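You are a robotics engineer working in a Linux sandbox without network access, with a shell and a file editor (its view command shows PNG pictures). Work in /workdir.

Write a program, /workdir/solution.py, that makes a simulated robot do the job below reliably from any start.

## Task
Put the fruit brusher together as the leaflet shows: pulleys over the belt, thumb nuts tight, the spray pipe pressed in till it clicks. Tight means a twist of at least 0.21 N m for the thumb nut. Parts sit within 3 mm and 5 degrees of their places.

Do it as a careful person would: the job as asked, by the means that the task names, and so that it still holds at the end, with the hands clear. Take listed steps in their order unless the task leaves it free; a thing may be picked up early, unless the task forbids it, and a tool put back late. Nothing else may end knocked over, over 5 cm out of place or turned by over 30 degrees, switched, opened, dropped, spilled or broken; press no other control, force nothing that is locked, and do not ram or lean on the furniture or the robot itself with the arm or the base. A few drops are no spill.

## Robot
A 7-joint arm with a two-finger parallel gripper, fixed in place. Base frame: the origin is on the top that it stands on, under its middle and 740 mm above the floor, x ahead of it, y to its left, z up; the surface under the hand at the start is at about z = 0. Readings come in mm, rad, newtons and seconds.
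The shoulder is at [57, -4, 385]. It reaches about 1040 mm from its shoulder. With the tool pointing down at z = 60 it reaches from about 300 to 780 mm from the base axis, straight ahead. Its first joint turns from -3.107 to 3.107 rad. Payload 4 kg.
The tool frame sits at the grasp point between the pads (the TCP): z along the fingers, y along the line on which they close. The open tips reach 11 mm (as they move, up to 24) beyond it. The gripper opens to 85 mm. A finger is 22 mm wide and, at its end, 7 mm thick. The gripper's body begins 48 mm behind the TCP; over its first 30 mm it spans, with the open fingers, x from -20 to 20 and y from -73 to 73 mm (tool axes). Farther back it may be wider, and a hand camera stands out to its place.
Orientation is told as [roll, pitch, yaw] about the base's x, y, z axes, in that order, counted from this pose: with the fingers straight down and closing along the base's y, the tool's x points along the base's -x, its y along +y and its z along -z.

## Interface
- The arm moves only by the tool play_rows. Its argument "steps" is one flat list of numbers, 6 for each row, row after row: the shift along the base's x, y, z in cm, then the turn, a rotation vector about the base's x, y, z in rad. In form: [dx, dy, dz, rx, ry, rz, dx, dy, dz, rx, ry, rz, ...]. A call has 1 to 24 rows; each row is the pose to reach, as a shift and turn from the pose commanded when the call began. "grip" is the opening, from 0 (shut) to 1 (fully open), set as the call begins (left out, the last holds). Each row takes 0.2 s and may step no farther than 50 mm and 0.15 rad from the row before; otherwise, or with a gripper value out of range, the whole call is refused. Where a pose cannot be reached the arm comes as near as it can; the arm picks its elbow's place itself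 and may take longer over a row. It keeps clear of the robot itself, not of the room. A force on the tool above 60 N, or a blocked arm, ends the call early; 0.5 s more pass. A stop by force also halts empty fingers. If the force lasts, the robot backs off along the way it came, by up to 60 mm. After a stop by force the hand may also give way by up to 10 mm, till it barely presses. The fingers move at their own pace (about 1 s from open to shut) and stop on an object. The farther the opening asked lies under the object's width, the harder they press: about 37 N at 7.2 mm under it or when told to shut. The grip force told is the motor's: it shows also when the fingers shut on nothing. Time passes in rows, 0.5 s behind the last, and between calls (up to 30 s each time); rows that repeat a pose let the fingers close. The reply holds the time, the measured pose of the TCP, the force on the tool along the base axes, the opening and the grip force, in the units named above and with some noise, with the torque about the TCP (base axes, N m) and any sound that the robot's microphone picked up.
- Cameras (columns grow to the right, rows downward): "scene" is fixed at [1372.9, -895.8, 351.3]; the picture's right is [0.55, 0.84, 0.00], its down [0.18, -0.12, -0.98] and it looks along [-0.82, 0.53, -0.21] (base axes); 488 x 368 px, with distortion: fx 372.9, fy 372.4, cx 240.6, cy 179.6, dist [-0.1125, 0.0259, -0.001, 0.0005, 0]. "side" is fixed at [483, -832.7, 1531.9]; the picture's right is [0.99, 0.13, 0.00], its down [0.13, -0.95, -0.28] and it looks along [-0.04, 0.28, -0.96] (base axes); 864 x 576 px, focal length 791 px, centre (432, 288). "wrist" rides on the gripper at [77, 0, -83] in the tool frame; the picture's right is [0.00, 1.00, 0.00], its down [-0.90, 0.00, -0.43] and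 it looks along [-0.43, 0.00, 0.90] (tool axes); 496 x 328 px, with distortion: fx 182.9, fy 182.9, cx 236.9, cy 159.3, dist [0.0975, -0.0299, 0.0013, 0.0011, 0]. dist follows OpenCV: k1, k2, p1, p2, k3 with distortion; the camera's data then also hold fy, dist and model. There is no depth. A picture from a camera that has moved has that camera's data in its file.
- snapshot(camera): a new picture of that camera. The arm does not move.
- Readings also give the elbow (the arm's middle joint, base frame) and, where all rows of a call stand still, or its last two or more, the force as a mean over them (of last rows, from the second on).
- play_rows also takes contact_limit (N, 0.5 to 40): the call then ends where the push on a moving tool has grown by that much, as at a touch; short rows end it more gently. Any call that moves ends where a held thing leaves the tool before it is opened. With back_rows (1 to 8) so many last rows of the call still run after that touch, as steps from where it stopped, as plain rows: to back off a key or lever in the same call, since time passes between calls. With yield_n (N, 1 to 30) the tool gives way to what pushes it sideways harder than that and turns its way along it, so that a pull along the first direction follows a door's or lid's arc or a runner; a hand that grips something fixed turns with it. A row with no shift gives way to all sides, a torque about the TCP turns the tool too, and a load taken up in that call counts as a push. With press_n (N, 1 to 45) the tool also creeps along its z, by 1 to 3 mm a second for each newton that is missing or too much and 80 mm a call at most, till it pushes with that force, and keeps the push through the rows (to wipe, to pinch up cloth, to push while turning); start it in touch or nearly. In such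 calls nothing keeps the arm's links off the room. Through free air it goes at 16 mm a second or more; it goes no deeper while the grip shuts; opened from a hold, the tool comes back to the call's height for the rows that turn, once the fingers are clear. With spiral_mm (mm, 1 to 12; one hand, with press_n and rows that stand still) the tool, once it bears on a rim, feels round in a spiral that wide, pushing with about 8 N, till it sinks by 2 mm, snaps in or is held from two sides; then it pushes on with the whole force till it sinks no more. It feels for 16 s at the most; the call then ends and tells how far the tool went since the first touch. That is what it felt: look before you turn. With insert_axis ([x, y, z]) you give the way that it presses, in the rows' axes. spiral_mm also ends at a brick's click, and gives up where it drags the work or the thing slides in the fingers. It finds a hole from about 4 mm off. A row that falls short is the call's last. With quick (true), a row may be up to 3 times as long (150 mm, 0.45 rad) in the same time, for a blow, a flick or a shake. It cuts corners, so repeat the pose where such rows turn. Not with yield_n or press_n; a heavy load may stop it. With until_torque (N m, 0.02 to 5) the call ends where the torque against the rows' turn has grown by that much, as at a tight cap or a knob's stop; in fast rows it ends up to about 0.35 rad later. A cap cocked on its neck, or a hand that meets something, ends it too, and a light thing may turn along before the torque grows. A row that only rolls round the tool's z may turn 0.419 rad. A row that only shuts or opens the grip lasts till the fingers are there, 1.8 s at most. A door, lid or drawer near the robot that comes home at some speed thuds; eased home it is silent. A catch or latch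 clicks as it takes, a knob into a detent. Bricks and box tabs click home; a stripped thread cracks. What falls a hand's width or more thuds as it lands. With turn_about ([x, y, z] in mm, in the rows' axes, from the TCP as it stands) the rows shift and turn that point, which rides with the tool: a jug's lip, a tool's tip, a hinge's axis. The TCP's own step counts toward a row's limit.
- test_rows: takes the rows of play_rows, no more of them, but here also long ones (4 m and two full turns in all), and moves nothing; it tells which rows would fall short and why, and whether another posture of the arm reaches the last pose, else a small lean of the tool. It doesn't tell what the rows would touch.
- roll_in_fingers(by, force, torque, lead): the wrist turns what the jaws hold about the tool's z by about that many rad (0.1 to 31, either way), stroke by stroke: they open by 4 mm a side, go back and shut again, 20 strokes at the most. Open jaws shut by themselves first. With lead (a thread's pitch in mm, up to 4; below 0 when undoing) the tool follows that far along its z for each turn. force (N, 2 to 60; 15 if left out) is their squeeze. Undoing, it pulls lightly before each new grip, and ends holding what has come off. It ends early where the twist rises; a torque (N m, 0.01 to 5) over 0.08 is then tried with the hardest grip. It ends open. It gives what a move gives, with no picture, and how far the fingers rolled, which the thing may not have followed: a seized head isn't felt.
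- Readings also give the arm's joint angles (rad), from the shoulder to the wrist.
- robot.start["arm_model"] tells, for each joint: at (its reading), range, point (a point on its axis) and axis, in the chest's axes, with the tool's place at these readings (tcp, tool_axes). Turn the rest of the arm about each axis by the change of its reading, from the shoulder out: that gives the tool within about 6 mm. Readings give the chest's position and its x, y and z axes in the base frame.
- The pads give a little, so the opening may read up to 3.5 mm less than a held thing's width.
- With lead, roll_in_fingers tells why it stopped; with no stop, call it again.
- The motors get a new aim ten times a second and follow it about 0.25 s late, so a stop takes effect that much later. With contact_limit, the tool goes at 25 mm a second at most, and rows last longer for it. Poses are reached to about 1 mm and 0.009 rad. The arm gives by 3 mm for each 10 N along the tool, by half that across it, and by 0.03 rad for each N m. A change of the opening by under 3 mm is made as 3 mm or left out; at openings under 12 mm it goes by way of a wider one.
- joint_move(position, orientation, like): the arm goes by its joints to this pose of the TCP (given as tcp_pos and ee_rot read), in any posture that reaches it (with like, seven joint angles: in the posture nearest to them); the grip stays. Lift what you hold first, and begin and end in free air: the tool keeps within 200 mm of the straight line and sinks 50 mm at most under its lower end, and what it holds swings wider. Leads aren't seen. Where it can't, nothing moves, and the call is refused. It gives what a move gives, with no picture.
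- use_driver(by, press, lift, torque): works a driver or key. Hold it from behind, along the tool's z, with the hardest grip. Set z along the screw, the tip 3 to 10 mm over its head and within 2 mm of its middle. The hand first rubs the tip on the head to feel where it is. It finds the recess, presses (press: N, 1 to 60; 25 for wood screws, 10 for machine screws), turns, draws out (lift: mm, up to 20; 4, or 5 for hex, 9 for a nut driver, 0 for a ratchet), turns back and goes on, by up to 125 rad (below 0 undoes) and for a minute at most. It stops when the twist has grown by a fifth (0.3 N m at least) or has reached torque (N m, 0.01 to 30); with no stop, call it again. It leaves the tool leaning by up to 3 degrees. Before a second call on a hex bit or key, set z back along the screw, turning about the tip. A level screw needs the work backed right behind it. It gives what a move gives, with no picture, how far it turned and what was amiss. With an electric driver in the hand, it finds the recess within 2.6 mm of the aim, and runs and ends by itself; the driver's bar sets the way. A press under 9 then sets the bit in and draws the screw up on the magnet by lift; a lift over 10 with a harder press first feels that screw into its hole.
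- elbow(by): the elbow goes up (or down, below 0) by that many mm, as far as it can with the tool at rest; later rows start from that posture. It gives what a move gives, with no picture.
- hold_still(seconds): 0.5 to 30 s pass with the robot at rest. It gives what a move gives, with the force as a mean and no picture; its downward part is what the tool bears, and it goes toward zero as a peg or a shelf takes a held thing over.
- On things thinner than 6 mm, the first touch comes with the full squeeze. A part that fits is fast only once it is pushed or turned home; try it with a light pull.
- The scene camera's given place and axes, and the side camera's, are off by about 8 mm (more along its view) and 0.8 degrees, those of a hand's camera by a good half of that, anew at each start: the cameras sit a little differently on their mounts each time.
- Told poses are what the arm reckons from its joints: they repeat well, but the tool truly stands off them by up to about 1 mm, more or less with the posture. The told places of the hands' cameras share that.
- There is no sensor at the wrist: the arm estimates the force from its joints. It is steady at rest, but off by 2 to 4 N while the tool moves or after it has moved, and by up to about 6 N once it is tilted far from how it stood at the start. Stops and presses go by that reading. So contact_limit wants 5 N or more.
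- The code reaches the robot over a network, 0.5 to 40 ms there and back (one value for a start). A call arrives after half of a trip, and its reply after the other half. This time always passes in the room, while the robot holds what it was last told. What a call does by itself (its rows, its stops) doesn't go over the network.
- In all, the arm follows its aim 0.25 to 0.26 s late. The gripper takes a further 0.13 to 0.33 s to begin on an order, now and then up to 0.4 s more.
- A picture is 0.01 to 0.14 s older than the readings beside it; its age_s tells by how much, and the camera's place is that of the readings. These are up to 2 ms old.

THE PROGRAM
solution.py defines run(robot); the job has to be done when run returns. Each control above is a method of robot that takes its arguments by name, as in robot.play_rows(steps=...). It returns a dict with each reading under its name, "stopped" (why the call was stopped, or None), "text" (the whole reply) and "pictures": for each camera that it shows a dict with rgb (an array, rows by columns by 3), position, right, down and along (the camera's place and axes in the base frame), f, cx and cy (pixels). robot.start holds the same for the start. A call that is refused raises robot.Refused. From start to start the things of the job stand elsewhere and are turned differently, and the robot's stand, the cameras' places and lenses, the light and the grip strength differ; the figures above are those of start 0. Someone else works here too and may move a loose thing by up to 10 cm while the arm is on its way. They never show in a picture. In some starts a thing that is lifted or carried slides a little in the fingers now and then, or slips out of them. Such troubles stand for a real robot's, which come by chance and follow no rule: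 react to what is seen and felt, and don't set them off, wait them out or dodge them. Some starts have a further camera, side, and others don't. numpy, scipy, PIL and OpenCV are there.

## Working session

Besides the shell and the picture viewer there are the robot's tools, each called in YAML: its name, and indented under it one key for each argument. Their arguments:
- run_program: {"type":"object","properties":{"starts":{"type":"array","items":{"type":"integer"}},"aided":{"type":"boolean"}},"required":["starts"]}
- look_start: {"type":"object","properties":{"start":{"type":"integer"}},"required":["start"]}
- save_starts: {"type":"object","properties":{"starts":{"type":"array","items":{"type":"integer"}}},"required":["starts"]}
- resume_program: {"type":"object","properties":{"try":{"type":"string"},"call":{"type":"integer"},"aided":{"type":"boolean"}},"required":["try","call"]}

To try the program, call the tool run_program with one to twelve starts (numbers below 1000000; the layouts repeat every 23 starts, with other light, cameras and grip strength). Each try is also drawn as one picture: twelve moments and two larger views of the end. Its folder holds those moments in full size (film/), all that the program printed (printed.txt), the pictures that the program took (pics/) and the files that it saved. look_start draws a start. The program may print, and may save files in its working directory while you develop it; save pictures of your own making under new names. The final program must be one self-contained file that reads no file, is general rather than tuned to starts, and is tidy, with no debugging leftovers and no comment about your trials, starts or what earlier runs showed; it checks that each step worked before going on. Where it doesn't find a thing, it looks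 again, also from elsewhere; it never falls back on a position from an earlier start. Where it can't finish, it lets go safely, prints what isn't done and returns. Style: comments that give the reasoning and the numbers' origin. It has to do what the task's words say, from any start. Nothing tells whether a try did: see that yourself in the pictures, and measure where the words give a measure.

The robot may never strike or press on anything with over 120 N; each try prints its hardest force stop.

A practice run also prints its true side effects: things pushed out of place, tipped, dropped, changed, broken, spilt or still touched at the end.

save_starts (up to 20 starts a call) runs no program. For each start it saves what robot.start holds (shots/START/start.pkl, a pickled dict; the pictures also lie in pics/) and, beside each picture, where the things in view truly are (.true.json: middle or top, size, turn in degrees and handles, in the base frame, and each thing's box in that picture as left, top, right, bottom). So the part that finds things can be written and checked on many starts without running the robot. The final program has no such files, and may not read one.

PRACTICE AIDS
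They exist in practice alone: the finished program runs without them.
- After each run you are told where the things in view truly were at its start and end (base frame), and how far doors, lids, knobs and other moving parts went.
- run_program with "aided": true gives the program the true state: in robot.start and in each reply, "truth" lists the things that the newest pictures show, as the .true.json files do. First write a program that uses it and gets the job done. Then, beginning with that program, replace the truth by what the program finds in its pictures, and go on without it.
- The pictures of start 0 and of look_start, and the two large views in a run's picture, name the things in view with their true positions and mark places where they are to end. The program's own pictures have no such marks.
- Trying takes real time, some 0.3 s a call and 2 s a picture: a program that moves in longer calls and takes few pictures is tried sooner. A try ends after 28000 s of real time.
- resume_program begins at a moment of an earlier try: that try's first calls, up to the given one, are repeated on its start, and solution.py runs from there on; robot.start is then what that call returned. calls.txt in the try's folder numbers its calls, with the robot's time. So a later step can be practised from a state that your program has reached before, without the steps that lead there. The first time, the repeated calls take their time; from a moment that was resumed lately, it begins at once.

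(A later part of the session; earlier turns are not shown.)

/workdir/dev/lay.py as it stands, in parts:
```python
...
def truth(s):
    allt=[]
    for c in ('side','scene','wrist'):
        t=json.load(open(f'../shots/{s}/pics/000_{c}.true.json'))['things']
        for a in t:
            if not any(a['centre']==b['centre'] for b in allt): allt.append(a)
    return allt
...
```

```bash
cd /workdir; cat src/c_camera.py src/d_shapes.py
```

```text
# -------------------------------------------------------------------------- the camera

CAMERA = np.array([77.0, 0.0, -83.0])  # its place in the tool's frame
# The middle of the part of the picture that the fingers leave free, as a ray in tool axes.
SIGHT = np.array([-math.sin(12 * DEG), 0.0, math.cos(12 * DEG)])


class View:
    """One picture of the hand camera.  `mount` corrects the camera's told pose."""

    def __init__(self, picture, tool, opening, mount):
        self.rgb = np.asarray(picture["rgb"], np.float32)
        axes = np.column_stack([picture["right"], picture["down"], picture["along"]])
        self.told = pose(picture["position"], orthonormal(axes))
        self.focal = np.array([picture["f"], picture.get("fy", picture["f"])])
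        self.middle = np.array([picture["cx"], picture["cy"]])
        self.distortion = np.array(picture.get("dist", np.zeros(5)), float)
        self.tool, self.mount = tool, mount
        # The hand's outline in the picture, with 3 pixels to spare.
        mask = np.zeros(self.rgb.shape[:2], np.uint8)
        for solid in finger_solids(opening) + body_solids(opening)[:4]:
            local = apply(inverse(self.camera) @ tool, skin([solid], 12))
            local = local[local[:, 2] > 0.45 * np.hypot(local[:, 0], local[:, 1])]
            outline = cv2.convexHull(self.pixels(local).astype(np.float32))
            if outline is not None:
                cv2.fillConvexPoly(mask, outline.round().astype(np.int32), 1)
        mask[[0, -1]] = mask[:, [0, -1]] = 1
        self.free = cv2.dilate(mask, np.ones((7, 7), np.uint8)) == 0

    @property
    def camera(self):
        return self.told @ self.mount

    @property
    def eye(self):
        return self.camera[:3, 3]

    def pixels(self, local):
        """Where points in the camera's own axes show (OpenCV's model of the lens)."""
        depth = np.maximum(local[..., 2], 1e-3)
        x, y = local[..., 0] / depth, local[..., 1] / depth
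        k1, k2, p1, p2, k3 = self.distortion
        square = np.minimum(x * x + y * y, 3.0)  # the model folds back beyond the corners
        gain = 1 + square * (k1 + square * (k2 + square * k3))
        return np.stack([x * gain + 2 * p1 * x * y + p2 * (square + 2 * x * x),
                         y * gain + p1 * (square + 2 * y * y) + 2 * p2 * x * y],
                        -1) * self.focal + self.middle

    def project(self, points):
        return self.pixels(apply(inverse(self.camera), points))

    def lookup(self, image, pixels):
        """Nearest values of a picture-sized array; what lies outside gets the border's."""
        column = np.clip(pixels[..., 0] + 0.5, 0, image.shape[1] - 1).astype(int)
        row = np.clip(pixels[..., 1] + 0.5, 0, image.shape[0] - 1).astype(int)
        return image[row, column]

    def sees(self, points):
        return self.lookup(self.free, self.project(points))

    def gradients(self):
        """Products of the colour gradients (xx, xy, yy), which tell an edge's direction."""
        smooth = cv2.GaussianBlur(self.rgb, (0, 0), 0.7)
        gx, gy = (cv2.Sobel(smooth, cv2.CV_32F, *order, scale=1 / 8) for order in ((1, 0), (0, 1)))
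        return np.stack([(gx * gx).sum(2), (gx * gy).sum(2), (gy * gy).sum(2)], -1)

    def edges(self, shape, place, others=None):
        """The shape's visible edge points: places, pixels and normals in the picture."""
        eye = apply(inverse(place), self.eye)
        samples = shape.edges(eye)
        points = apply(place, samples[:, :3])
        keep = self.sees(points)
        keep[keep] = ~shape.opaque.hide(samples[keep, :3], eye)
        if others is not None:
            keep[keep] = ~others.hide(points[keep], self.eye)
        points, tangents = points[keep], samples[keep, 3:] @ place[:3, :3].T
        # An edge that points at the camera has no direction in the picture.
        keep = np.abs((unit(points - self.eye) * tangents).sum(1)) < 0.95
        points, tangents = points[keep], tangents[keep]
        pixels = self.project(points)
        normals = unit(self.project(points + 0.3 * tangents) - pixels)[:, ::-1] * [1, -1]
        return points, pixels, normals

    def find_edges(self, pixels, normals, reach):
        """How far along each normal the nearest clear edge lies, and how strong it is."""
        steps = np.arange(-reach - 1, reach + 1.01, 0.5)
        line = pixels[:, None] + steps[None, :, None] * normals[:, None]
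        sideways = (normals[:, ::-1] * [1, -1])[:, None]
        profile = sum(cv2.remap(self.rgb, (line + k * sideways).astype(np.float32), None,
                                cv2.INTER_CUBIC) for k in (-1, 0, 1)) / 3
        slope = np.linalg.norm(profile[:, 2:] - profile[:, :-2], axis=2)
        steps, inner = steps[2:-2], slope[:, 1:-1]
        merit = inner * (inner >= slope[:, :-2]) * (inner >= slope[:, 2:])
        merit *= np.exp(-(steps / reach) ** 2)
        best, rows = merit.argmax(1), np.arange(len(pixels))
        a, b, c = (slope[rows, best + k] for k in range(3))
        offset = steps[best] + 0.25 * (a - c) / np.minimum(a + c - 2 * b, -1e-6)
        return offset, b * (merit.max(1) > 0)


EDGE = 9.0  # grey levels per pixel: above the camera's grain and the wood's figure


class Match:
    """A shape's edges in one view, held against the picture."""

    def __init__(self, view, shape, place, others, reach):
        self.points, pixels, normals = view.edges(shape, place, others)
        self.count = len(pixels)
        offset, strength = (view.find_edges(pixels, normals, reach) if self.count
                            else (np.zeros(0), np.zeros(0)))
        clear = strength > EDGE
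        self.points, pixels, normals = self.points[clear], pixels[clear], normals[clear]
        self.offset = offset[clear]
        self.hits = int((np.abs(self.offset) < 0.8).sum())
        self.slope = np.stack([((view.project(self.points + 0.1 * axis) - pixels) * normals).sum(1)
                               for axis in (X, Y, Z)], 1) / 0.1

    def jacobian(self, frame):
        """Pixels along the normals per shift along and turn about the axes of `frame`."""
        moment = np.cross(self.points - frame[:3, 3], self.slope)
        return np.c_[self.slope @ frame[:3, :3], moment @ frame[:3, :3]]


def robust_step(jacobian, offset, sigma, so_far, reach):
    """Least squares that discounts stray edges, with a prior of `sigma` on the whole change.

    An edge counts as good to half a pixel, since neighbours on one line err alike.
    """
    step, prior = np.zeros(len(sigma)), 0.25 / np.square(sigma)
    for _ in range(6):
        weight = 1 / (1 + ((offset - jacobian @ step) / (reach / 5)) ** 2)
        step = np.linalg.solve(jacobian.T @ (jacobian * weight[:, None]) + np.diag(prior),
                               jacobian.T @ (weight * offset) - prior * so_far)
    return step


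def nudge(change):
    return pose(change[:3], rot(change[3:6]))


def fit(views, shape, place, sigma, others=None, reaches=(3, 2, 1.5), about=None):
    """Move a shape till its edges lie on those in the views.

    `sigma` tells how far it may shift along and turn about the axes of `about` (its own
    if left out).  Gives the pose and the share of the edge points that found an edge.
    """
    about = place if about is None else about
    local, change = inverse(about) @ place, np.zeros(6)
    for reach in reaches:
        matches = [Match(view, shape, place, others, reach) for view in views]
        jacobian = np.concatenate([m.jacobian(about) for m in matches])
        offset = np.concatenate([m.offset for m in matches])
        step = robust_step(jacobian, offset, sigma, change, reach)
        change += step
        about = about @ nudge(step)
        place = about @ local
    return place, agreement(views, shape, place, others)


def agreement(views, shape, place, others=None):
    """The share of visible edge points that lie on an edge; low, too, if few are visible."""
    matches = [Match(view, shape, place, others, 1.5) for view in views]
    return sum(m.hits for m in matches) / max(sum(m.count for m in matches), 25)


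def search(views, shape, places, span, others=None):
    """The best of these poses, each tried at level shifts of up to `span`, by edge strength."""
    pixel = min(np.linalg.norm(v.eye - places[0][:3, 3]) / v.focal[0] for v in views)
    ticks = np.linspace(-span, span, 2 * math.ceil(span / (1.3 * pixel)) + 1)
    shifts = np.array([(x, y, 0) for x in ticks for y in ticks])
    best, best_place = -1.0, places[0]
    for place in places:
        total, count = np.zeros(len(shifts)), 0
        for view in views:
            points, pixels, normals = view.edges(shape, place, others)
            slopes = np.array([view.project(points + axis) - pixels for axis in (X, Y)])
            xx, xy, yy = np.moveaxis(view.lookup(
                view.gradients, pixels + np.einsum("sa,anp->snp", shifts[:, :2], slopes)), -1, 0)
            nx, ny = normals.T
            across = np.maximum(xx * nx * nx + 2 * xy * nx * ny + yy * ny * ny, 0)
            strength = np.sqrt(across) - 0.5 * np.sqrt(np.maximum(xx + yy - across, 0))
            total += (strength / (np.abs(strength) + 1.5 * EDGE)).sum(1)
            count += len(points)
        total /= max(count, 25)
        if total.max() > best:
            best, best_place = total.max(), pose(shifts[total.argmax()]) @ place
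    return best_place, best


def calibrate(views, shape, place):
    """Fit a fixed shape's pose and the camera's mount together.  Changes the mount in place.

    The mount is told to about 5 mm and 0.5 degrees.  Each view may also be off by the 0.4 mm
    that the arm's own reckoning differs with its posture.
    """
    sigma = np.r_[10, 10, 1, 0.005, 0.005, 0.1, [5] * 3, [0.01] * 3, [0.4] * 3 * len(views)]
    change, mount = np.zeros(len(sigma)), views[0].mount
    for reach in (7, 5, 3, 2, 1.5, 1.5):
        rows, offsets = [], []
        for i, view in enumerate(views):
            match = Match(view, shape, pose(change[12:].reshape(-1, 3)[i]) @ place, None, reach)
            own = np.zeros((len(match.offset), len(views), 3))
            own[:, i] = match.slope
            rows.append(np.c_[match.jacobian(place), -match.jacobian(view.camera),
                              own.reshape(len(own), 3 * len(views))])
            offsets.append(match.offset)
        step = robust_step(np.concatenate(rows), np.concatenate(offsets), sigma, change, reach)
        change += step
        place = place @ nudge(step)
        mount[:] = mount @ nudge(step[6:])
    return place


# ---------------------------------------------------------------------------- the parts

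def line(a, b, count):
    """Edge samples (place and direction) on a straight edge."""
    a, b = np.array(a, float), np.array(b, float)
    t = (np.arange(count)[:, None] + 1) / (count + 1)
    return np.c_[a + t * (b - a), np.tile(unit(b - a), (count, 1))]


def ring(centre, radius, count, first=X, second=Y):
    angle = np.arange(count)[:, None] * 2 * math.pi / count
    return np.c_[centre + radius * (np.cos(angle) * first + np.sin(angle) * second),
                 np.cos(angle) * second - np.sin(angle) * first]


def flanks(a, b, radius, count, eye):
    """Edge samples on the two lines along which the eye sees a cylinder's outline."""
    a, b = np.array(a, float), np.array(b, float)
    along = unit(b - a)
    toward = eye - a - along * ((eye - a) @ along)
    cosine = min(radius / max(np.linalg.norm(toward), 1e-6), 1.0)
    toward = unit(toward + 1e-9)
    sideways = np.cross(along, toward) * math.sqrt(1 - cosine ** 2)
    offsets = [radius * (cosine * toward + side * sideways) for side in (-1, 1)]
    return np.concatenate([line(a + offset, b + offset, count) for offset in offsets])


def mirrored(edges, signs=((1, 1, 1), (-1, 1, 1), (1, -1, 1), (-1, -1, 1))):
    """The edges of one quarter, repeated in the other three."""
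    return [edge * np.tile(sign, 2) for edge in edges for sign in signs]


class Shape:
    """What a thing looks like and what room it takes, in its own frame."""

    def __init__(self, name, solids, sharp, cylinders=(), room=None, colour="pale"):
        self.name, self.colour, self.cylinders = name, colour, cylinders
        self.solids = solids
        self.opaque = Solids(solids)
        self.room = solids if room is None else room  # a plainer hull, for clearance
        self.sharp = np.concatenate(sharp)

    def points(self):
        return skin(self.room, 7)

    def edges(self, eye):
        return np.concatenate([self.sharp] + [flanks(*c, eye) for c in self.cylinders])


# The frame's origin is on the table between its two studs; y points to the belt, and the
# sockets for the pipe are at -x.
NOTCHES = (-87.0, -29.0, 29.0, 87.0)
WALL_Y, WALL_TOP, NOTCH_FLOOR = 85.0, 75.0, 45.0
STUD_TOP, SOCKET_X, SOCKET_TOP = 105.3, -134.0, 79.5


def frame_shape():
    solids, sharp, cylinders = [box((-149, 124), (-102, 121), (0, 6.4))], [], []
    ends = [-122] + [x + side * 10.5 for x in NOTCHES for side in (-1, 1)] + [122]
    for y in (-WALL_Y, WALL_Y):
        faces = (y - 5, y + 5)
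        solids.append(box((-122, 122), faces, (0, NOTCH_FLOOR)))
        for a, b in zip(ends[::2], ends[1::2]):  # the five teeth, with 1.9 mm chamfers
            solids.append(box((a, b), faces, (NOTCH_FLOOR - 1, WALL_TOP)))
            for face in faces:
                sharp.append(line((a + 2, face, WALL_TOP), (b - 2, face, WALL_TOP), 6))
                sharp += [line((x, face, NOTCH_FLOOR), (x, face, WALL_TOP - 3), 4) for x in (a, b)]
            for x in (a + 1.9 * (a > -122), b - 1.9 * (b < 122)):
                sharp.append(line((x, faces[0], WALL_TOP), (x, faces[1], WALL_TOP), 2))
        for x in NOTCHES:
            for side in (-1, 1):
                sharp.append(line((x - 10.5, y + 5 * side, NOTCH_FLOOR),
                                  (x + 10.5, y + 5 * side, NOTCH_FLOOR), 4))
        for face in faces:
            sharp.append(line((-122, face, 6.4), (122, face, 6.4), 16))
            sharp.append(line((122, face, 6.4), (122, face, NOTCH_FLOOR), 5))
        socket = (SOCKET_X, y, 10), (SOCKET_X, y, SOCKET_TOP)
        solids += [rod(*socket, 11), rod((0, y, WALL_TOP), (0, y, STUD_TOP), 4)]
        solids += [rod((x, y, WALL_TOP), (x, y, 86.3), 3) for x in (-58, 58)]
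        sharp += [ring(socket[1], 11, 16), ring(socket[1], 8.3, 12), ring((0, y, STUD_TOP), 3, 8)]
        sharp += [ring((x, math.copysign(60, y), 7.4), 4.2, 6) for x in (-135.2, 110)]  # screws
        cylinders += [(*socket, 11, 6), ((0, y, 92), (0, y, STUD_TOP - 2), 4, 4)]
    solids.append(box((-110, 110), (102, 117), (0, 50.5)))  # the belt
    for (x0, x1), (y0, y1), z, count in (((-149.2, 124.2), (-102.1, 121.2), 6.4, 18),
                                         ((-110, 110), (102, 117), 50.5, 3)):
        sharp += [line((x0, y, z), (x1, y, z), 20) for y in (y0, y1)]
        sharp += [line((x, y0, z), (x, y1, z), count) for x in (x0, x1)]
    return Shape("frame", solids, sharp, cylinders, colour="green")


def block_shape():
    """28 x 19 x 30 from its foot: grooves for the wall in its ends, a slot for the axle on top."""
    solids = [box((-10, 10), (-9.5, 9.5), (0, 16))]
    for sx in (-1, 1):
        solids.append(box((4.5 * sx, 10 * sx), (-9.5, 9.5), (0, 30)))
        solids += [box((9 * sx, 14 * sx), (5.5 * sy, 9.5 * sy), (0, 30)) for sy in (-1, 1)]
    quarter = [line((14, 9.5, 0), (14, 9.5, 30), 7), line((14, 5.5, 0), (14, 5.5, 30), 5),
               line((4.5, 9.5, 16), (4.5, 9.5, 29), 4), line((0, 9.5, 16), (4.5, 9.5, 16), 1),
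               line((5.9, 0, 30), (5.9, 9.5, 30), 3), line((5, 9.5, 30), (14, 9.5, 30), 4),
               line((0, 9.5, 0), (14, 9.5, 0), 4)]
    for z in (0, 30):
        quarter += [line((14, 5.5, z), (14, 9.5, z), 1), line((10, 5.5, z), (14, 5.5, z), 1),
                    line((10, 0, z), (10, 5.5, z), 2)]
    return Shape("bearing block", solids, mirrored(quarter),
                 room=[box((-14, 14), (-9.5, 9.5), (0, 30))])


def roller_shape(name, colour):
    """From the middle of its body, with y along the axle toward the pulley."""
    parts = [(-67.3, 67.3, 26), (-74, 74, 9), (-96, 102, 4), (102, 116, 13)]
    solids = [rod(Y * a, Y * b, radius) for a, b, radius in parts]
    sharp = [ring(Y * y, radius, count, X, Z) for y, radius, count in
             ((-67.3, 25, 28), (67.3, 25, 28), (-96, 3.7, 8), (102, 13, 16), (116, 13, 16))]
    cylinders = [(Y * -65, Y * 65, 26, 20), (Y * -96, Y * -75, 4, 6), (Y * 75, Y * 102, 4, 6),
                 (Y * 102, Y * 116, 13, 4)]
    return Shape(name, solids, sharp, cylinders, colour=colour)


def bar_shape():
    """220 x 20 x 16 from its foot, with holes for the stud and the two pins."""
    quarter = [line((110, 10, 0), (110, 10, 16), 2)]
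    sharp = []
    for z in (0, 16):
        quarter += [line((0, 10, z), (110, 10, z), 14), line((110, 0, z), (110, 10, z), 3)]
        sharp += [ring((x, 0, z), radius, 10) for x, radius in ((-58, 3.9), (0, 4.7), (58, 3.9))]
    return Shape("clamp bar", [box((-110, 110), (-10, 10), (0, 16))], sharp + mirrored(quarter))


def nut_shape():
    """An eight-sided knob, 29.7 across its flats (these face x and y), on a round collar."""
    corners = [16.1 * rot(Z * (k + 0.5) * 45 * DEG) @ X for k in range(9)]
    sharp = [ring((0, 0, 23), 3.9, 10), ring((0, 0, 0), 3.9, 10), ring((0, 0, 0), 11, 16)]
    for a, b in zip(corners, corners[1:]):
        sharp += [line(a + z * Z, b + z * Z, 4) for z in (9, 23)] + [line(a + 9 * Z, a + 23 * Z, 2)]
    collar = rod((0, 0, 0), (0, 0, 9.5), 11)
    slabs = [moved(turn(Z, k * 45 * DEG), [box((-14.85, 14.85), (-6.15, 6.15), (9, 23))])[0]
             for k in range(4)]
    return Shape("thumb nut", slabs + [collar], sharp,
                 room=[rod((0, 0, 0), (0, 0, 23), 15.5)], colour="red")


PIPE_LEG = 88.0  # from the crossbar's axis down to the legs' ends


def pipe_shape():
    """From the middle of its crossbar, which runs along y; legs and nozzles point down."""
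    cylinders, solids = [((0, -66, 0), (0, 66, 0), 6, 24)], [rod((0, -85, 0), (0, 85, 0), 6)]
    for side in (-1, 1):
        leg = (0, side * WALL_Y, -18), (0, side * WALL_Y, -PIPE_LEG + 14)
        cylinders.append((*leg, 6, 12))
        solids.append(rod((0, side * WALL_Y, -6), (0, side * WALL_Y, -PIPE_LEG), 6))
        for angle in np.arange(1, 5) * 18 * DEG:  # the bend, of radius 16.5
            at = np.array([0, side * (68.5 + 16.5 * math.cos(angle)), 16.5 * (math.sin(angle) - 1)])
            along = np.array([0, -side * math.sin(angle), math.cos(angle)])
            cylinders.append((at - along, at + along, 6, 1))
    nozzles = [((0, y, -7), (0, y, -16)) for y in (-45, 0, 45)]
    cylinders += [(*nozzle, 3.7, 2) for nozzle in nozzles]
    hiding = [rod((0, -70, 0), (0, 70, 0), 6)]
    hiding += [rod((0, y, -16), (0, y, -PIPE_LEG), 6) for y in (-WALL_Y, WALL_Y)]
    return Shape("spray pipe", hiding, [ring(end, 3, 4) for _, end in nozzles], cylinders,
                 room=solids + [rod(*nozzle, 4) for nozzle in nozzles])


LEAN = 60 * DEG


def on_leaflet(u, v):
    """A point of the leaflet's face, u to the right of its lower edge's middle and v up it."""
    return np.array([u, v * math.cos(LEAN), 4.7 + v * math.sin(LEAN)])


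def leaflet_shape():
    """A board of 420 x 300 that leans back on a prop.  It faces -y."""
    corners = [on_leaflet(u, v) for u, v in ((-210, 0), (210, 0), (210, 300), (-210, 300))]
    sharp = [line(a, b, 30) for a, b in zip(corners, corners[1:] + corners[:1])]
    board = moved(shift(0, 0, 4.7) @ turn(X, LEAN), [box((-210, 210), (0, 300), (-6, 0))])
    return Shape("leaflet", board, sharp, room=board + [box((-150, 150), (90, 230), (0, 140))])


FRAME, BLOCK, BAR, NUT = frame_shape(), block_shape(), bar_shape(), nut_shape()
BRUSH, SPONGE = roller_shape("brush roller", "blue"), roller_shape("sponge roller", "yellow")
PIPE, LEAFLET = pipe_shape(), leaflet_shape()
```

```bash
cd /workdir; cat src/e_finding.py src/f_planning.py src/g_job.py; cat dev/rec.py dev/r_survey.py dev/build.py dev/vis.py dev/lay.py
```

```text
# ----------------------------------------------------------------------- finding things

CELL = 2.5  # mm per cell of a top view: about one pixel from the survey's height


def ramp(value, low, high):
    return np.clip((value - low) / (high - low), 0, 1)


@functools.lru_cache(maxsize=64)
def colour_map(view, colour):
    """How much each pixel has of a colour, 0 to 1.  Ratios make it blind to brightness."""
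    r, g, b = np.moveaxis(np.log(cv2.GaussianBlur(view.rgb, (0, 0), 0.6) + 8), -1, 0)
    green = ramp(g - r, 0.06, 0.2) * ramp(g - b, -0.1, 0.03)
    if colour == "green":
        return green
    if colour == "blue":
        return ramp(b - r, 0.3, 0.6) * ramp(b - g, 0.15, 0.35)
    if colour == "red":
        return ramp((r - g) - 1.3 * (g - b), 0.08, 0.3) * ramp(r - b, 0.1, 0.3)
    if colour == "yellow":
        return ramp((g - b) - 1.5 * (r - g), 0.15, 0.45)
    # Pale is whatever is less orange than this picture's wood, which cancels a colour cast.
    wooden = view.free & (r - b > 0.27) & (r - g > 0.1) & (g - b > 0.1) & (r - b < 1) & (g > 3.9)
    if wooden.sum() < 500:
        return np.zeros_like(r)
    warmth, light = np.median((r - b)[wooden]), np.median(g[wooden])
    return (ramp(warmth - (r - b), 0.1, 0.3) * ramp(g - light, -0.7, -0.35)
            * ramp(warmth - (r - b), 1.0, 0.8) * (1 - green))


def top_view(views, colour, origin, xs, ys, height, known=None, backdrop=None):
    """A level slice through the room: in each cell, how far the views agree on the colour.

    A thing shows at its true place from every side only in a slice through it.  Views count
    by their sharpness, and not where `known` solids hide the cell or `backdrop` is behind it.
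    Gives the slice and the pose of its first cell.
    """
    corner = origin @ shift(xs[0], ys[0], height)
    size = round((xs[1] - xs[0]) / CELL), round((ys[1] - ys[0]) / CELL)
    columns, rows = np.meshgrid(np.arange(size[0]), np.arange(size[1]))
    cells = apply(corner, np.stack([columns, rows, 0 * rows], -1) * CELL)
    coarse = cells[1::4, 1::4]
    total, weights = np.zeros(rows.shape, np.float32), np.zeros(rows.shape, np.float32)
    for view in views:
        rays = coarse - view.eye
        weight = (300 / np.linalg.norm(rays, axis=-1)) ** 3 * view.sees(coarse)
        seen = weight > 0
        if known is not None:
            weight[seen] *= ~known.hide(coarse[seen], view.eye)
        if backdrop is not None:
            beyond = view.eye + rays[seen] * view.eye[2] / max(view.eye[2] - corner[2, 3], 1)
            weight[seen] *= ~backdrop.hide(beyond, view.eye)
        pixels = view.project(cells).astype(np.float32)
        weight = cv2.resize(weight.astype(np.float32), size) * view.lookup(view.free, pixels)
        total += weight * cv2.remap(colour_map(view, colour), pixels, None, cv2.INTER_LINEAR)
        weights += weight
    return total / (weights + 0.01), corner


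def patches(image, corner, size, rim, least, most):
    """Poses of up to `most` patches of this length and width that stand out from their rim."""
    height, width = image.shape
    inner = tuple(2 * round(s / CELL / 2) + 1 for s in size)
    outer = tuple(s + 2 * round(rim / CELL) for s in inner)
    share = inner[0] * inner[1] / (outer[0] * outer[1])
    side = math.ceil(math.hypot(height, width))
    best, best_yaw = np.zeros_like(image), np.zeros_like(image)
    # Turn in steps that move the patch's ends by a third of its width; a square needs none.
    count = 1 if size[0] == size[1] else max(12, math.ceil(math.pi * size[0] / size[1] * 1.5))
    for yaw in np.arange(count) * math.pi / count:
        warp = cv2.getRotationMatrix2D((width / 2, height / 2), yaw / DEG, 1)
        warp[:, 2] += (side - width) / 2, (side - height) / 2
        turned = cv2.warpAffine(image, warp, (side, side))
        score = (cv2.blur(turned, inner) - cv2.blur(turned, outer)) / (1 - share)
        score = cv2.warpAffine(score, warp, (width, height), flags=cv2.WARP_INVERSE_MAP | 1)
        best_yaw[score > best] = yaw
        best = np.maximum(best, score)
    found = []
    while len(found) < most and best.max() > least:
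        row, column = map(int, np.unravel_index(best.argmax(), best.shape))
        yaw = float(best_yaw[row, column])
        found.append(corner @ upright(column * CELL, row * CELL, 0, yaw))
        around = ((column, row), (inner[0] + min(inner), inner[1] + min(inner)), yaw / DEG)
        cv2.fillConvexPoly(best, cv2.boxPoints(around).round().astype(np.int32), 0)
    return found


LEVEL = (5, 5, 0.3, 1e-4, 1e-4, 0.2)  # freedom of a thing that stands on the table


def best_views(views, point, count, others=None):
    """The nearest few views in which the point and its surroundings are in plain sight."""
    probes = point + 12 * np.array([X, -X, Y, -Y, 0 * Z])

    def plain(view):
        seen = view.sees(probes)
        if others is not None:
            seen &= ~others.hide(probes, view.eye)
        return seen.sum() >= 4

    nearest = sorted(views, key=lambda view: np.linalg.norm(view.eye - point))
    return list(itertools.islice(filter(plain, nearest), count))


def find_frame(views):
    """The frame's pose, or None.  Its green gives a place, its edges must then bear it out."""
    image, corner = top_view(views, "green", np.eye(4), (-400, 1000), (-950, 950), 25)
    for patch in patches(image, corner, (260, 200), 50, 0.3, 3):
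        near = best_views(views, patch[:3, 3], 2)
        if not near:
            continue
        places = [patch @ upright(0, 0, -25, (quarter * 90 + k * 3) * DEG)
                  for quarter in range(4) for k in range(-4, 5)]
        place, _ = search(near, FRAME, places, 40)
        place, share = fit(near, FRAME, place, (9, 9, 5, 0.01, 0.01, 0.1), reaches=(5, 3, 2, 1.5))
        # The frame is nearly alike from both ends; only the belt settles which is which.
        belt = apply(place, line((-100, 110, 50), (100, 110, 50), 20)[:, :3])
        red = max(view.lookup(colour_map(view, "red"), view.project(belt)).mean() for view in near)
        if share > 0.5 and red > 0.25:
            return upright(place[0, 3], place[1, 3], 0, yaw_of(place))
    return None


def find_leaflet(views, frame):
    """The leaflet's pose, or None.  It stands somewhere behind the belt and faces the frame."""
    known = Solids(moved(frame, FRAME.solids) + STAND)
    image, corner = top_view(views, "pale", frame, (-480, 400), (100, 420), 8, known)
    best = 0.4, None
    for patch in patches(image, corner, (410, 50), 25, 0.12, 4):
        yaw = wrap(yaw_of(inverse(frame) @ patch), math.pi)
        x, y, _ = apply(inverse(frame), patch[:3, 3])
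        places = [frame @ upright(x, y, 0, yaw + k * DEG) @ shift(0, -25, 0) for k in range(-5, 6)]
        place, _ = search(views, LEAFLET, places, 35, known)
        place, share = fit(views, LEAFLET, place, (9, 9, 0.5, 0.01, 1e-3, 0.1), known, (5, 3, 2, 1.5))
        if share > best[0]:
            best = share, place
    return best[1]


def read_leaflet(views, leaflet, others):
    """The rollers in their order from the sockets on, or None if that is not plain to see.

    The last panel shows the brusher from above with the sockets on the left; the rollers are
    four stripes 19 mm apart in it.
    """
    stripes = [apply(leaflet, [on_leaflet(127.5 + 19 * k + du, v) for du in (-3, 0, 3)
                               for v in range(48, 78, 6)]) for k in range(4)]
    for view in best_views(views, stripes[2][7], 3, others):
        if not view.sees(np.concatenate(stripes)).all():
            continue
        colours = [view.lookup(view.rgb, view.project(stripe)).mean(0) + 8 for stripe in stripes]
        warmth = np.array([math.log(r / b) for r, _, b in colours])
        if (warmth > 0.5).sum() == 2 and (warmth < 0.1).sum() == 2:
            return [SPONGE if w > 0.5 else BRUSH for w in warmth]
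    return None


# ----------------------------------------------------------------------------- planning

TABLE = [box((-1500, 1500), (-1500, 1500), (-50, 0))]
ROOM = 20.0  # clearance on the way between two places; the arm lags and cuts corners


class Load:
    """What sweeps through the room with the tool: the hand, and a part in it if there is one."""

    def __init__(self, opening, shape=None, grip=None):
        self.hand = hand_points(round(opening))
        self.all = self.hand
        if shape is not None:
            self.all = np.r_[self.hand, apply(inverse(grip), shape.points)]


def in_reach(tool):
    """The wrist must be within the arm's span, and not so near that the elbow is at its end."""
    return 275 < wrist_span(tool) < ARM_SPAN


def trace(kinematics, joints, path, obstacles):
    """The joints at the path's end, or None if the arm cannot follow it with its links clear."""
    for tool in path:
        joints = kinematics.solve(joints, tool)
        if joints is None:
            return None
        if obstacles.clearance(kinematics.link_points(joints), 60) < LINK_RADIUS + 5:
            return None
    return joints


def route(kinematics, start, joints, goal, load, obstacles):
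    """The lowest free path from start to goal and the joints at its end, or None."""
    ends = [(tool, obstacles.clearance(apply(tool, load.all))) for tool in (start, goal)]

    def free(tool):
        # Near an end the path need not have more room than that end has.
        need = min([ROOM] + [gap - 0.5 + 0.1 * apart(tool, end)[0] for end, gap in ends])
        return obstacles.clearance(apply(tool, load.all), ROOM) >= need

    for rise in (0, 1, 25, 50, 80, 120, 170, 230, 300):
        path = swing(start, joints, goal, rise)
        if not all(map(in_reach, path[1:])):
            continue
        steps = (straight(a, b, 24, 0.08) for a, b in zip([start] + path, path))
        if all(map(free, itertools.chain.from_iterable(steps))):
            arrived = trace(kinematics, joints, path, obstacles)
            if arrived is not None:
                return path, arrived
    return None


def viewpoints(target, distance, twist=0.0, outward=12 * DEG, sideways=0.0):
    """Tool poses that show the target from this distance, nearest to the wished-for first."""
    bearing = polar(pose(target, DOWN))[0]
    changes = itertools.product(range(-50, 51, 10), (0, -20, 20), (0, -50, 50))
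    for lean, side, spin in sorted(changes, key=lambda c: abs(c[0]) + 1.2 * abs(c[1]) + abs(c[2])):
        tool = from_polar([bearing, 0, 0, wrap(twist + spin * DEG), sideways + side * DEG,
                           -outward - lean * DEG])
        tool[:3, 3] = target - tool[:3, :3] @ (CAMERA + distance * SIGHT)
        if in_reach(tool):
            yield tool


# ------------------------------------------------------------------------------ the job

class Job:

    def __init__(self, robot):
        self.robot, self.arm = robot, Arm(robot)
        self.mount = np.eye(4)
        self.views = []
        self.frame = self.leaflet = self.order = None
        self.things = []

    # Looking

    def look(self):
        picture = self.robot.snapshot(camera="wrist")["pictures"]["wrist"]
        view = View(picture, self.arm.tool, self.arm.width, self.mount)
        self.views.append(view)
        return view

    def obstacles(self, height=0.0):
        """All that is known to stand in the way, and with `height` all that is lower."""
        solids = STAND + moved(shift(0, 0, height), TABLE)
        if self.frame is not None:
            solids = solids + moved(self.frame, FRAME.room)
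        if self.leaflet is not None:
            solids = solids + moved(self.leaflet, LEAFLET.room)
        return Solids(solids)

    def look_at(self, target, distance, **wishes):
        """A view of the target, or None if the camera cannot get there."""
        # The leaflet is 265 high, and nothing else over 110.
        obstacles = self.obstacles(265 if self.leaflet is None else 110)
        load = Load(self.arm.width)
        for tool in viewpoints(target, distance, **wishes):
            if obstacles.clearance(apply(tool, load.all)) < ROOM:
                continue
            way = route(self.arm.kinematics, self.arm.aim, self.arm.joints, tool, load, obstacles)
            if way:
                try:
                    self.arm.follow(way[0])
                except Setback:
                    continue
                return self.look()
        return None

    def survey(self):
        arm = self.arm
        arm.go(pose((0, 0, max(0, 390 - arm.aim[2, 3]))) @ arm.aim)
        if arm.joints[1] < 0 or abs(arm.joints[2]) > 1.3:
            arm.ease_posture()
        for bearing in (0, -45, 45, -90, 90):
            self.look_at(SHOULDER * X + 480 * rot(Z * bearing * DEG) @ X, 470)
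            self.frame = find_frame(self.views[-3:])
            if self.frame is not None:
                break
        else:
            raise GiveUp("the frame was not found")
        for x in (0, -150, 150):
            self.look_at(apply(self.frame, (x, 130, 0)), 450)
            self.leaflet = find_leaflet(self.views, self.frame)
            if self.leaflet is not None:
                break
        else:
            raise GiveUp("the leaflet was not found")
        # Views from well apart in turn and lean tell the mount's errors from the frame's.
        middle = apply(self.frame, (0, 0, 40))
        for twist, outward, sideways in ((0, 35, 0), (130, 0, 15), (0, -10, 0), (-130, 0, -15)):
            self.look_at(middle, 250, twist=twist * DEG, outward=outward * DEG,
                         sideways=sideways * DEG)
        self.frame = calibrate(self.views, FRAME, self.frame)
        for x, y in ((-200, 60), (-440, 60), (-440, -170), (-200, -190), (50, -190), (290, -170),
                     (520, -150), (520, 90), (290, 110), (100, 150)):
            self.look_at(apply(self.frame, (x, y, 0)), 320)
# development recorder
import pickle, time
SHOTS, CALLS = [], []
_init = View.__init__
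def _view(self, picture, tool, opening, mount):
    _init(self, picture, tool, opening, mount)
    p = dict(picture); p['rgb'] = cv2.imencode('.png', np.asarray(p['rgb'], np.uint8))[1]
    self.index = len(SHOTS); SHOTS.append((p, tool, opening, len(CALLS)))
View.__init__ = _view
_play = Arm.play
def _play2(self, path, **o):
    w = _play(self, path, **o)
    CALLS.append(dict(t=self.reply['time_s'], n=len(path), o=o, why=w, goal=path[-1], tool=self.tool, q=self.joints, w=self.width, f=self.reply['wrist_force'], cpu=time.process_time()))
    return w
Arm.play = _play2
def dump(job, **more):
    pickle.dump(dict(shots=SHOTS, calls=CALLS, mount=job.mount, frame=job.frame, leaflet=job.leaflet, start={k: v for k, v in job.robot.start.items() if k != 'pictures'}, **more), open('rec.pkl', 'wb'))
def run(robot):
    job = Job(robot)
    try:
        job.survey()
        print(len(job.views), np.round(job.frame[:3,3],1), np.round(job.mount[:3,3],1), round(time.process_time()), [c['why'] for c in CALLS if c['why']])
    finally:
        dump(job)
import sys,glob
src=''.join(open(f).read() for f in sorted(glob.glob('/workdir/src/*.py')))
open('/workdir/dev/S.py','w').write(src)
for extra in sys.argv[1:]: src+='\n\n'+open(f'/workdir/dev/{extra}.py').read()
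open('/workdir/solution.py','w').write(src)
import cv2, numpy as np, pickle
from show import tile
np.set_printoptions(precision=2,suppress=True,linewidth=200)
def draw(view,items,s=2,crop=None,text='',mask=False):
    im=np.clip(view.rgb,0,255).astype(np.uint8)[:,:,::-1].copy()
    if mask: im[~view.free]=im[~view.free]//2+np.array([60,0,0],np.uint8)
    uvs=[view.edges(*it)[1] for it in items]; o=np.zeros(2)
    if crop:
        m=view.project(items[0][1][:3,3]).round().astype(int); x0=np.clip(m[0]-crop,0,496-2*crop); y0=np.clip(m[1]-crop,0,328-2*crop); im=im[y0:y0+2*crop,x0:x0+2*crop]; o=np.array([x0,y0])
    im=cv2.resize(im,None,fx=s,fy=s,interpolation=cv2.INTER_CUBIC)
    for k,uv in enumerate(uvs):
        for u,v in (uv-o+.5)*s-.5:
            p=(int(round(u)),int(round(v))); c=((255,0,255),(255,255,0))[k>0]
            if s>=2: cv2.circle(im,p,1,c,-1)
            elif 0<=p[0]<im.shape[1] and 0<=p[1]<im.shape[0]: im[p[1],p[0]]=c
    cv2.putText(im,text,(3,14),0,0.5,(0,255,255),1)
    return im
from cam import *
import json
from scipy.optimize import least_squares
from show import tile
def truth(s):
    allt=[]
    for c in ('side','scene','wrist'):
        t=json.load(open(f'../shots/{s}/pics/000_{c}.true.json'))['things']
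        for a in t:
            if not any(a['centre']==b['centre'] for b in allt): allt.append(a)
    return allt
def sidecam(s):
    d=pickle.load(open(f'../shots/{s}/start.pkl','rb')); c=Cam(d['pictures']['side'])
    t=[a for a in json.load(open(f'../shots/{s}/pics/000_side.true.json'))['things'] if 'box' in a and ('block' in a['name'] or 'nut' in a['name'] or 'bar' in a['name'])]
    P=np.array([a['centre'] for a in t]); U=np.array([[(a['box'][0]+a['box'][2])/2-.5,(a['box'][1]+a['box'][3])/2-.5] for a in t])
    r=least_squares(lambda x:np.r_[(c.set(x).proj(P)-U).ravel(),x[:3]/10,x[3:]/0.02],np.zeros(6)); c.set(r.x); return c
if __name__=='__main__':
    ims=[]
    for s in range(23):
        T=truth(s); az=[np.degrees(np.arctan2(a['centre'][1],a['centre'][0]-60)) for a in T]
        print(s,int(min(az)),int(max(az)),end=' | ')
        c=sidecam(s); im=c.plane([0,0,10],[1,0,0],[0,-1,0],(-250,1100),(-800,800),4)[:,:,::-1].copy()
        for r in (240,730): cv2.circle(im,(int(310/4),200),r//4,(255,255,0),1)
        cv2.putText(im,str(s),(5,20),0,.7,(0,0,255),2); ims.append(im)
    tile(ims,6,'../v/a.png')
```

View /workdir/v/lay.png

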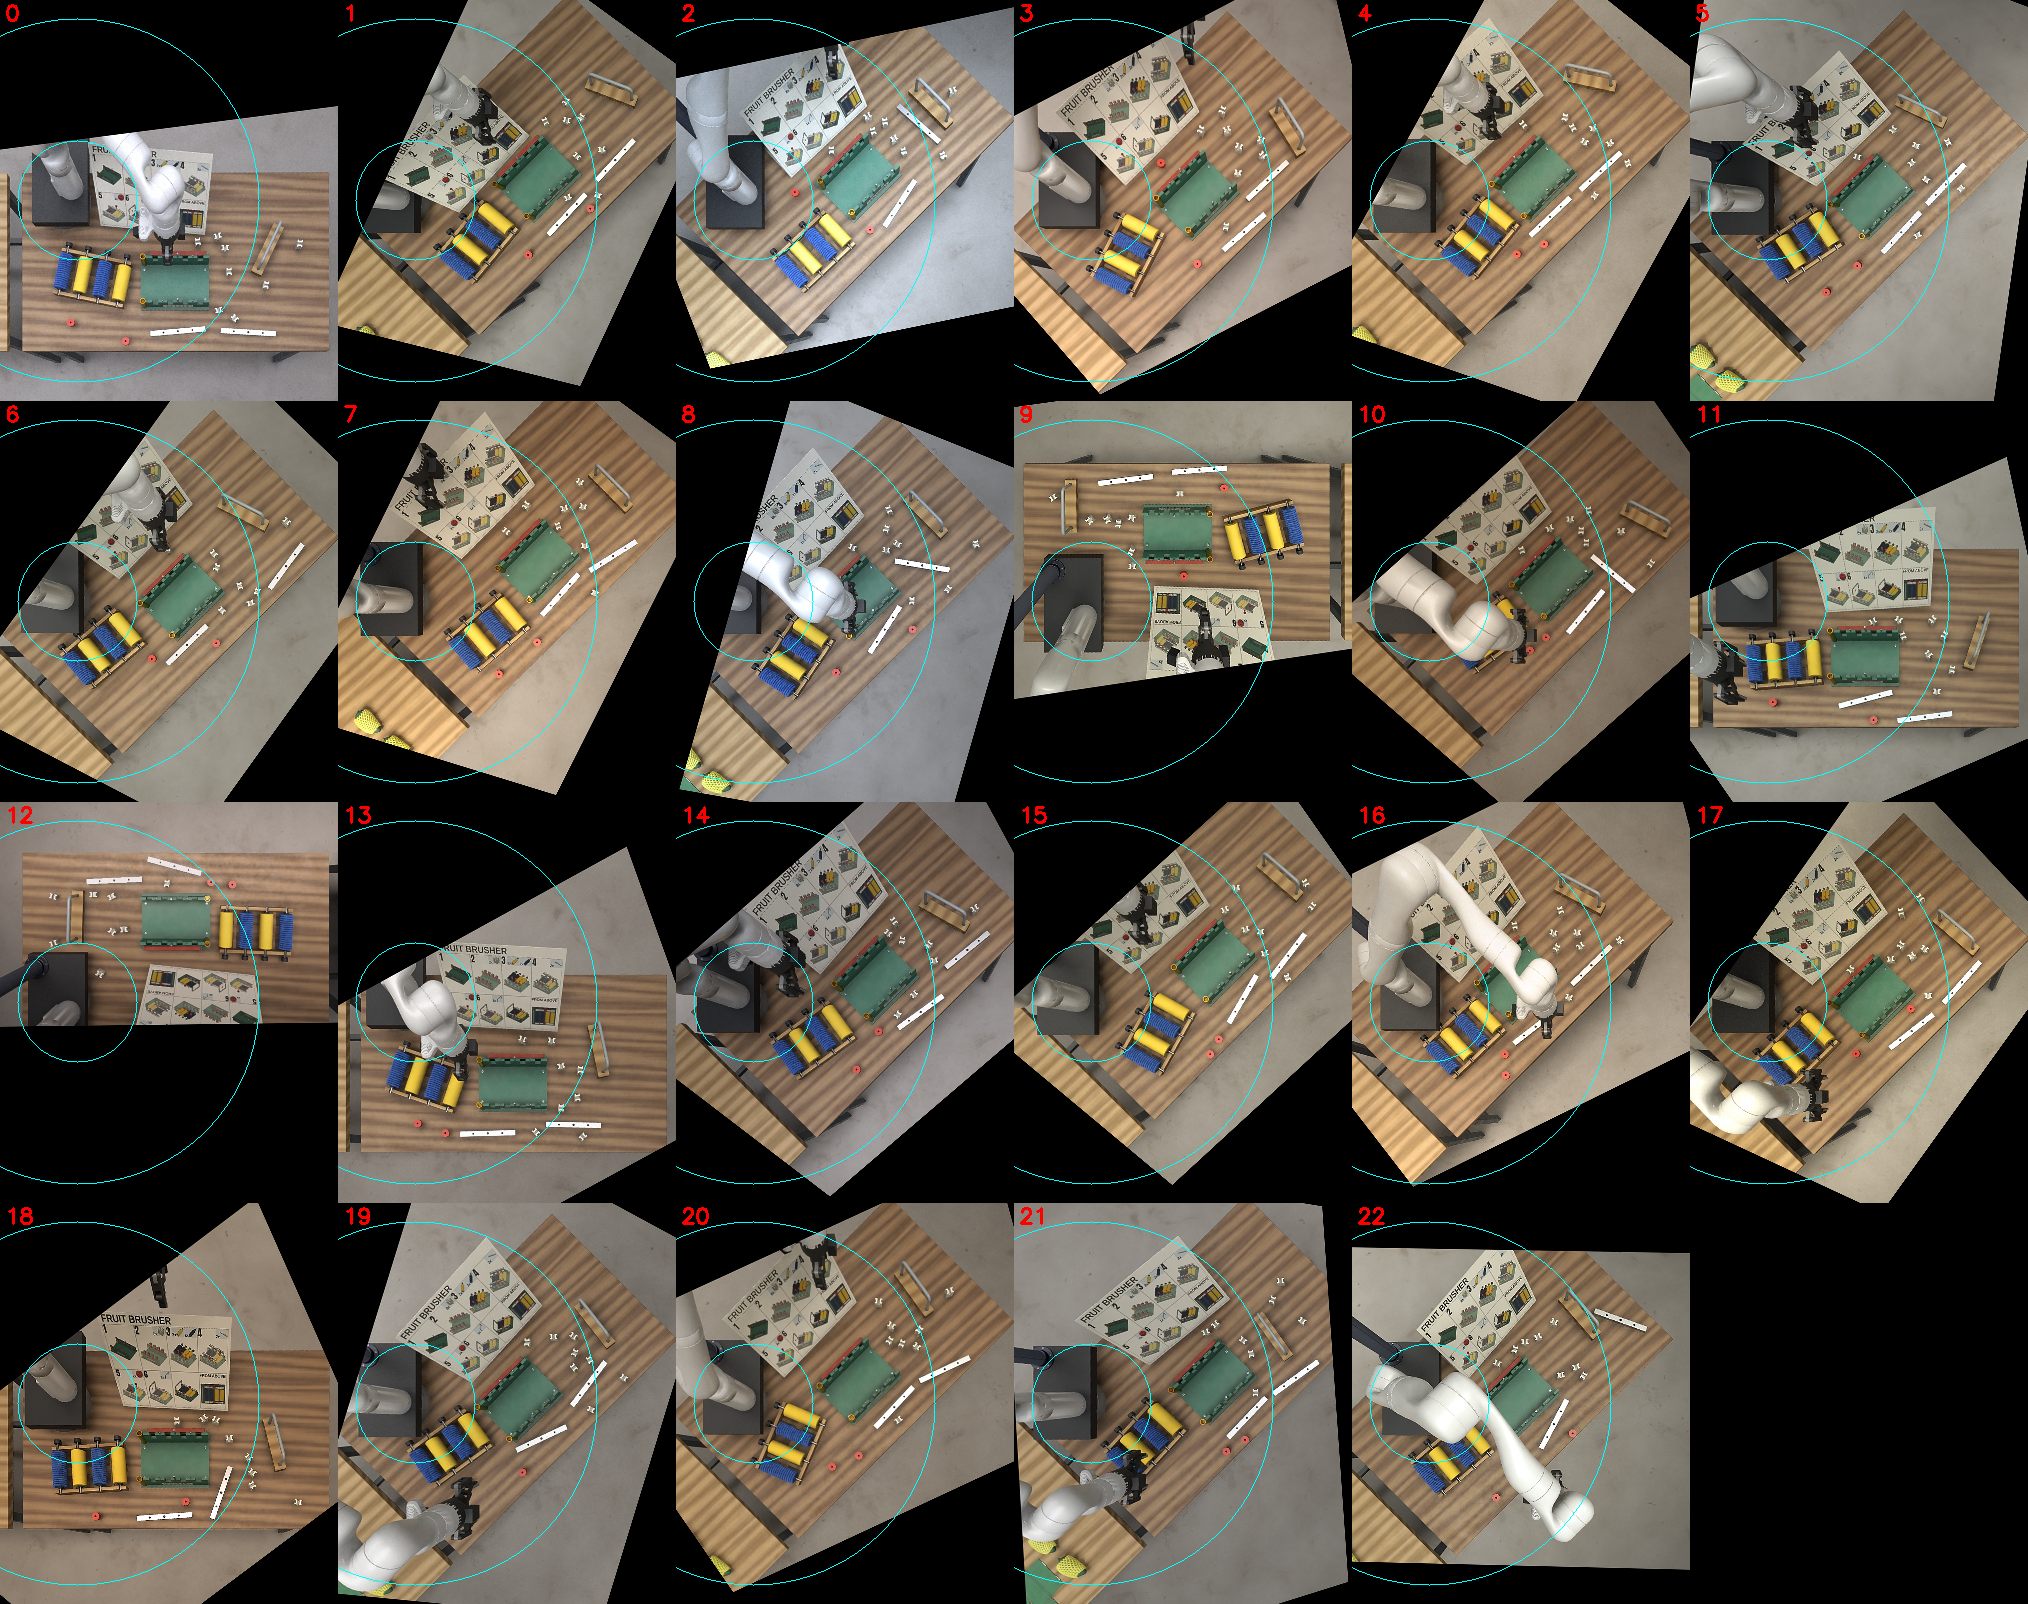

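```bash
cd /workdir/dev; cat t1.py t2.py show.py; python -c "
from lay import *
for a in truth(0): print(a)
"; ls ../runs ../runs/014_start115
```

```text
from S import *
from vis import *
from xlib import rot_of
import time
sh=pickle.load(open('../runs/006_start0/shots.pkl','rb')); mount=np.eye(4)
t=time.time(); V=[View(s,pose(s['tcp'],rot_of(s['rot'])),85,mount) for s in sh[:27:3]]; print(time.time()-t)
t=time.time(); F=calibrate(V,FRAME,upright(463,-332,0,0.02)); print(time.time()-t,F,mount[:3,3],rotvec(mount)*1000,[round(agreement([v],FRAME,F),2) for v in V])
sh=pickle.load(open('../runs/011_start0/shots.pkl','rb'))
W=[View(sh[i],pose(sh[i]['tcp'],rot_of(sh[i]['rot'])),w,mount) for i,w in ((0,19),(10,51.3),(14,29.7))]
tile([draw(v,[(FRAME,F)],mask=True,s=1.5) for v in V[:3]+W],2,'../v/a.png')
print(len(hand_points(30)))
from S import *
from vis import *
from xlib import rot_of
import time
ims=[]
for s in (2,12,14,15,22):
    sh=pickle.load(open(f'../runs/008_start{s}/shots.pkl','rb')); mount=np.eye(4)
    V=[View(a,pose(a['tcp'],rot_of(a['rot'])),85,mount) for a in sh if a['cam']=='wrist' and 'tcp' in a]
    t=time.time(); one=[find_frame([v]) is not None for v in V[:5]]; print(s,one,time.time()-t)
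    F=find_frame(V[1:4]); 
    if F is None: continue
    F=calibrate(best_views(V,F[:3,3],5),FRAME,F); t=time.time(); L=find_leaflet(V[1:4],F); print(F[:3,3],yaw_of(F)/DEG,mount[:3,3],rotvec(mount)*1000,time.time()-t)
    if L is None: print('no leaflet'); continue
    l=inverse(F)@L; print(l[:3,3],yaw_of(l)/DEG,agreement(V,LEAFLET,L),[r.name for r in read_leaflet(V,L,None) or []])
    v=V[2]; ims+=[draw(v,[(FRAME,F),(LEAFLET,L)],s=1)]+[(np.dstack([colour_map(v,'blue'),colour_map(v,'green'),colour_map(v,'red')])*255+colour_map(v,'yellow')[...,None]*[0,200,200]).clip(0,255).astype(np.uint8),(colour_map(v,'pale')*255).astype(np.uint8)]
tile(ims,3,'../v/a.png')
import pickle, sys, cv2, numpy as np
def show(shots, idx, out, cols=2, scale=2, crop=None):
    ims=[]
    for i in idx:
        im=shots[i]['rgb'][:,:,::-1].copy()
        if crop: im=im[crop[1]:crop[3],crop[0]:crop[2]]
        im=cv2.resize(im,None,fx=scale,fy=scale,interpolation=cv2.INTER_CUBIC)
        cv2.putText(im,f"{i} {shots[i].get('tag','')}",(5,20),0,0.7,(0,255,255),2)
        ims.append(im)
    tile(ims,cols,out)
def tile(ims,cols,out):
    h=max(i.shape[0] for i in ims); w=max(i.shape[1] for i in ims)
    M=np.zeros(((len(ims)+cols-1)//cols*h,cols*w,3),np.uint8)
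    for k,i in enumerate(ims):
        if i.ndim==2: i=cv2.cvtColor(i,cv2.COLOR_GRAY2BGR)
        M[k//cols*h:k//cols*h+i.shape[0],k%cols*w:k%cols*w+i.shape[1]]=i
    cv2.imwrite(out,M)
if __name__=='__main__':
    sh=pickle.load(open(sys.argv[1]+'/shots.pkl','rb'))
    show(sh,eval(sys.argv[2]),sys.argv[3],int(sys.argv[4]),float(sys.argv[5]),eval(sys.argv[6]) if len(sys.argv)>6 else None)
{'name': 'bearing block', 'centre': [647.0, -196.0, 15.0], 'size': [28.0, 19.0, 30.0], 'yaw': 0.0, 'tilt': 0, 'foot_top_z': [0.0, 30.0], 'box': [547, 204, 563, 219]}
{'name': 'bearing block', 'centre': [663.0, -290.0, 15.0], 'size': [28.0, 19.0, 30.0], 'yaw': 92.0, 'tilt': 0, 'foot_top_z': [0.0, 30.0], 'box': [552, 246, 565, 264]}
{'name': 'bearing block', 'centre': [943.0, -180.0, 15.0], 'size': [28.0, 19.0, 30.0], 'yaw': 85.0, 'tilt': 0, 'foot_top_z': [0.0, 30.0], 'box': [692, 212, 707, 231]}
{'name': 'bearing block', 'centre': [539.0, -172.0, 15.0], 'size': [28.0, 19.0, 30.0], 'yaw': 97.0, 'tilt': 0, 'foot_top_z': [0.0, 30.0], 'box': [499, 185, 509, 204]}
{'name': 'bearing block', 'centre': [685.0, -474.0, 15.0], 'size': [28.0, 19.0, 30.0], 'yaw': -48.0, 'tilt': 0, 'foot_top_z': [0.0, 30.0], 'box': [553, 335, 571, 355]}
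{'name': 'bearing block', 'centre': [810.0, -343.0, 15.0], 'size': [28.0, 19.0, 30.0], 'yaw': 80.0, 'tilt': 0, 'foot_top_z': [0.0, 30.0], 'box': [622, 279, 638, 299]}
{'name': 'bearing block', 'centre': [617.0, -149.0, 15.0], 'size': [28.0, 19.0, 30.0], 'yaw': -167.0, 'tilt': 0, 'foot_top_z': [0.0, 30.0], 'box': [534, 181, 551, 196]}
{'name': 'bearing block', 'centre': [622.0, -443.0, 15.0], 'size': [28.0, 19.0, 30.0], 'yaw': -168.0, 'tilt': 0, 'foot_top_z': [0.0, 30.0], 'box': [523, 318, 540, 332]}
{'name': 'brush roller', 'centre': [163.0, -314.0, 33.0], 'size': [52.0, 212.0, 52.0], 'yaw': -12.0, 'tilt': 11, 'foot_top_z': [2.0, 63.0], 'box': [286, 185, 337, 282]}
{'name': 'brush roller', 'centre': [11.0, -282.0, 33.0], 'size': [52.0, 212.0, 52.0], 'yaw': -12.0, 'tilt': 11, 'foot_top_z': [2.0, 63.0], 'box': [214, 162, 267, 258]}
{'name': 'sponge roller', 'centre': [240.0, -330.0, 33.0], 'size': [52.0, 212.0, 52.0], 'yaw': -12.0, 'tilt': 11, 'foot_top_z': [2.0, 63.0], 'box': [322, 196, 373, 294]}
{'name': 'sponge roller', 'centre': [87.0, -298.0, 33.0], 'size': [52.0, 212.0, 52.0], 'yaw': -12.0, 'tilt': 11, 'foot_top_z': [2.0, 63.0], 'box': [250, 173, 302, 270]}
{'name': 'clamp bar', 'centre': [460.0, -524.0, 8.0], 'size': [220.0, 20.0, 16.0], 'yaw': -175.0, 'tilt': 0, 'foot_top_z': [0.0, 16.0], 'box': [388, 348, 501, 364]}
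{'name': 'clamp bar', 'centre': [741.0, -528.0, 8.0], 'size': [220.0, 20.0, 16.0], 'yaw': 177.0, 'tilt': 0, 'foot_top_z': [0.0, 16.0], 'box': [531, 360, 645, 392]}
{'name': 'thumb nut', 'centre': [33.0, -490.0, 12.0], 'size': [32.0, 32.0, 23.0], 'yaw': -55.0, 'tilt': 0, 'foot_top_z': [0.0, 23.0], 'box': [225, 303, 242, 320]}
{'name': 'thumb nut', 'centre': [251.0, -564.0, 12.0], 'size': [32.0, 32.0, 23.0], 'yaw': -53.0, 'tilt': 0, 'foot_top_z': [0.0, 23.0], 'box': [328, 353, 344, 370]}
../runs:
002_start1
004_start0
005_start0
006_start0
007_start0
008_start12
008_start14
008_start15
008_start2
008_start22
009_start0
010_start0
011_start0
012_start0
013_start12
013_start14
014_start115
014_start116
014_start117
014_start124
014_start130
014_start133
014_start135
014_start136

../runs/014_start115:
calls.txt
film
film.png
pics
printed.txt
rec.pkl
solution.py
```

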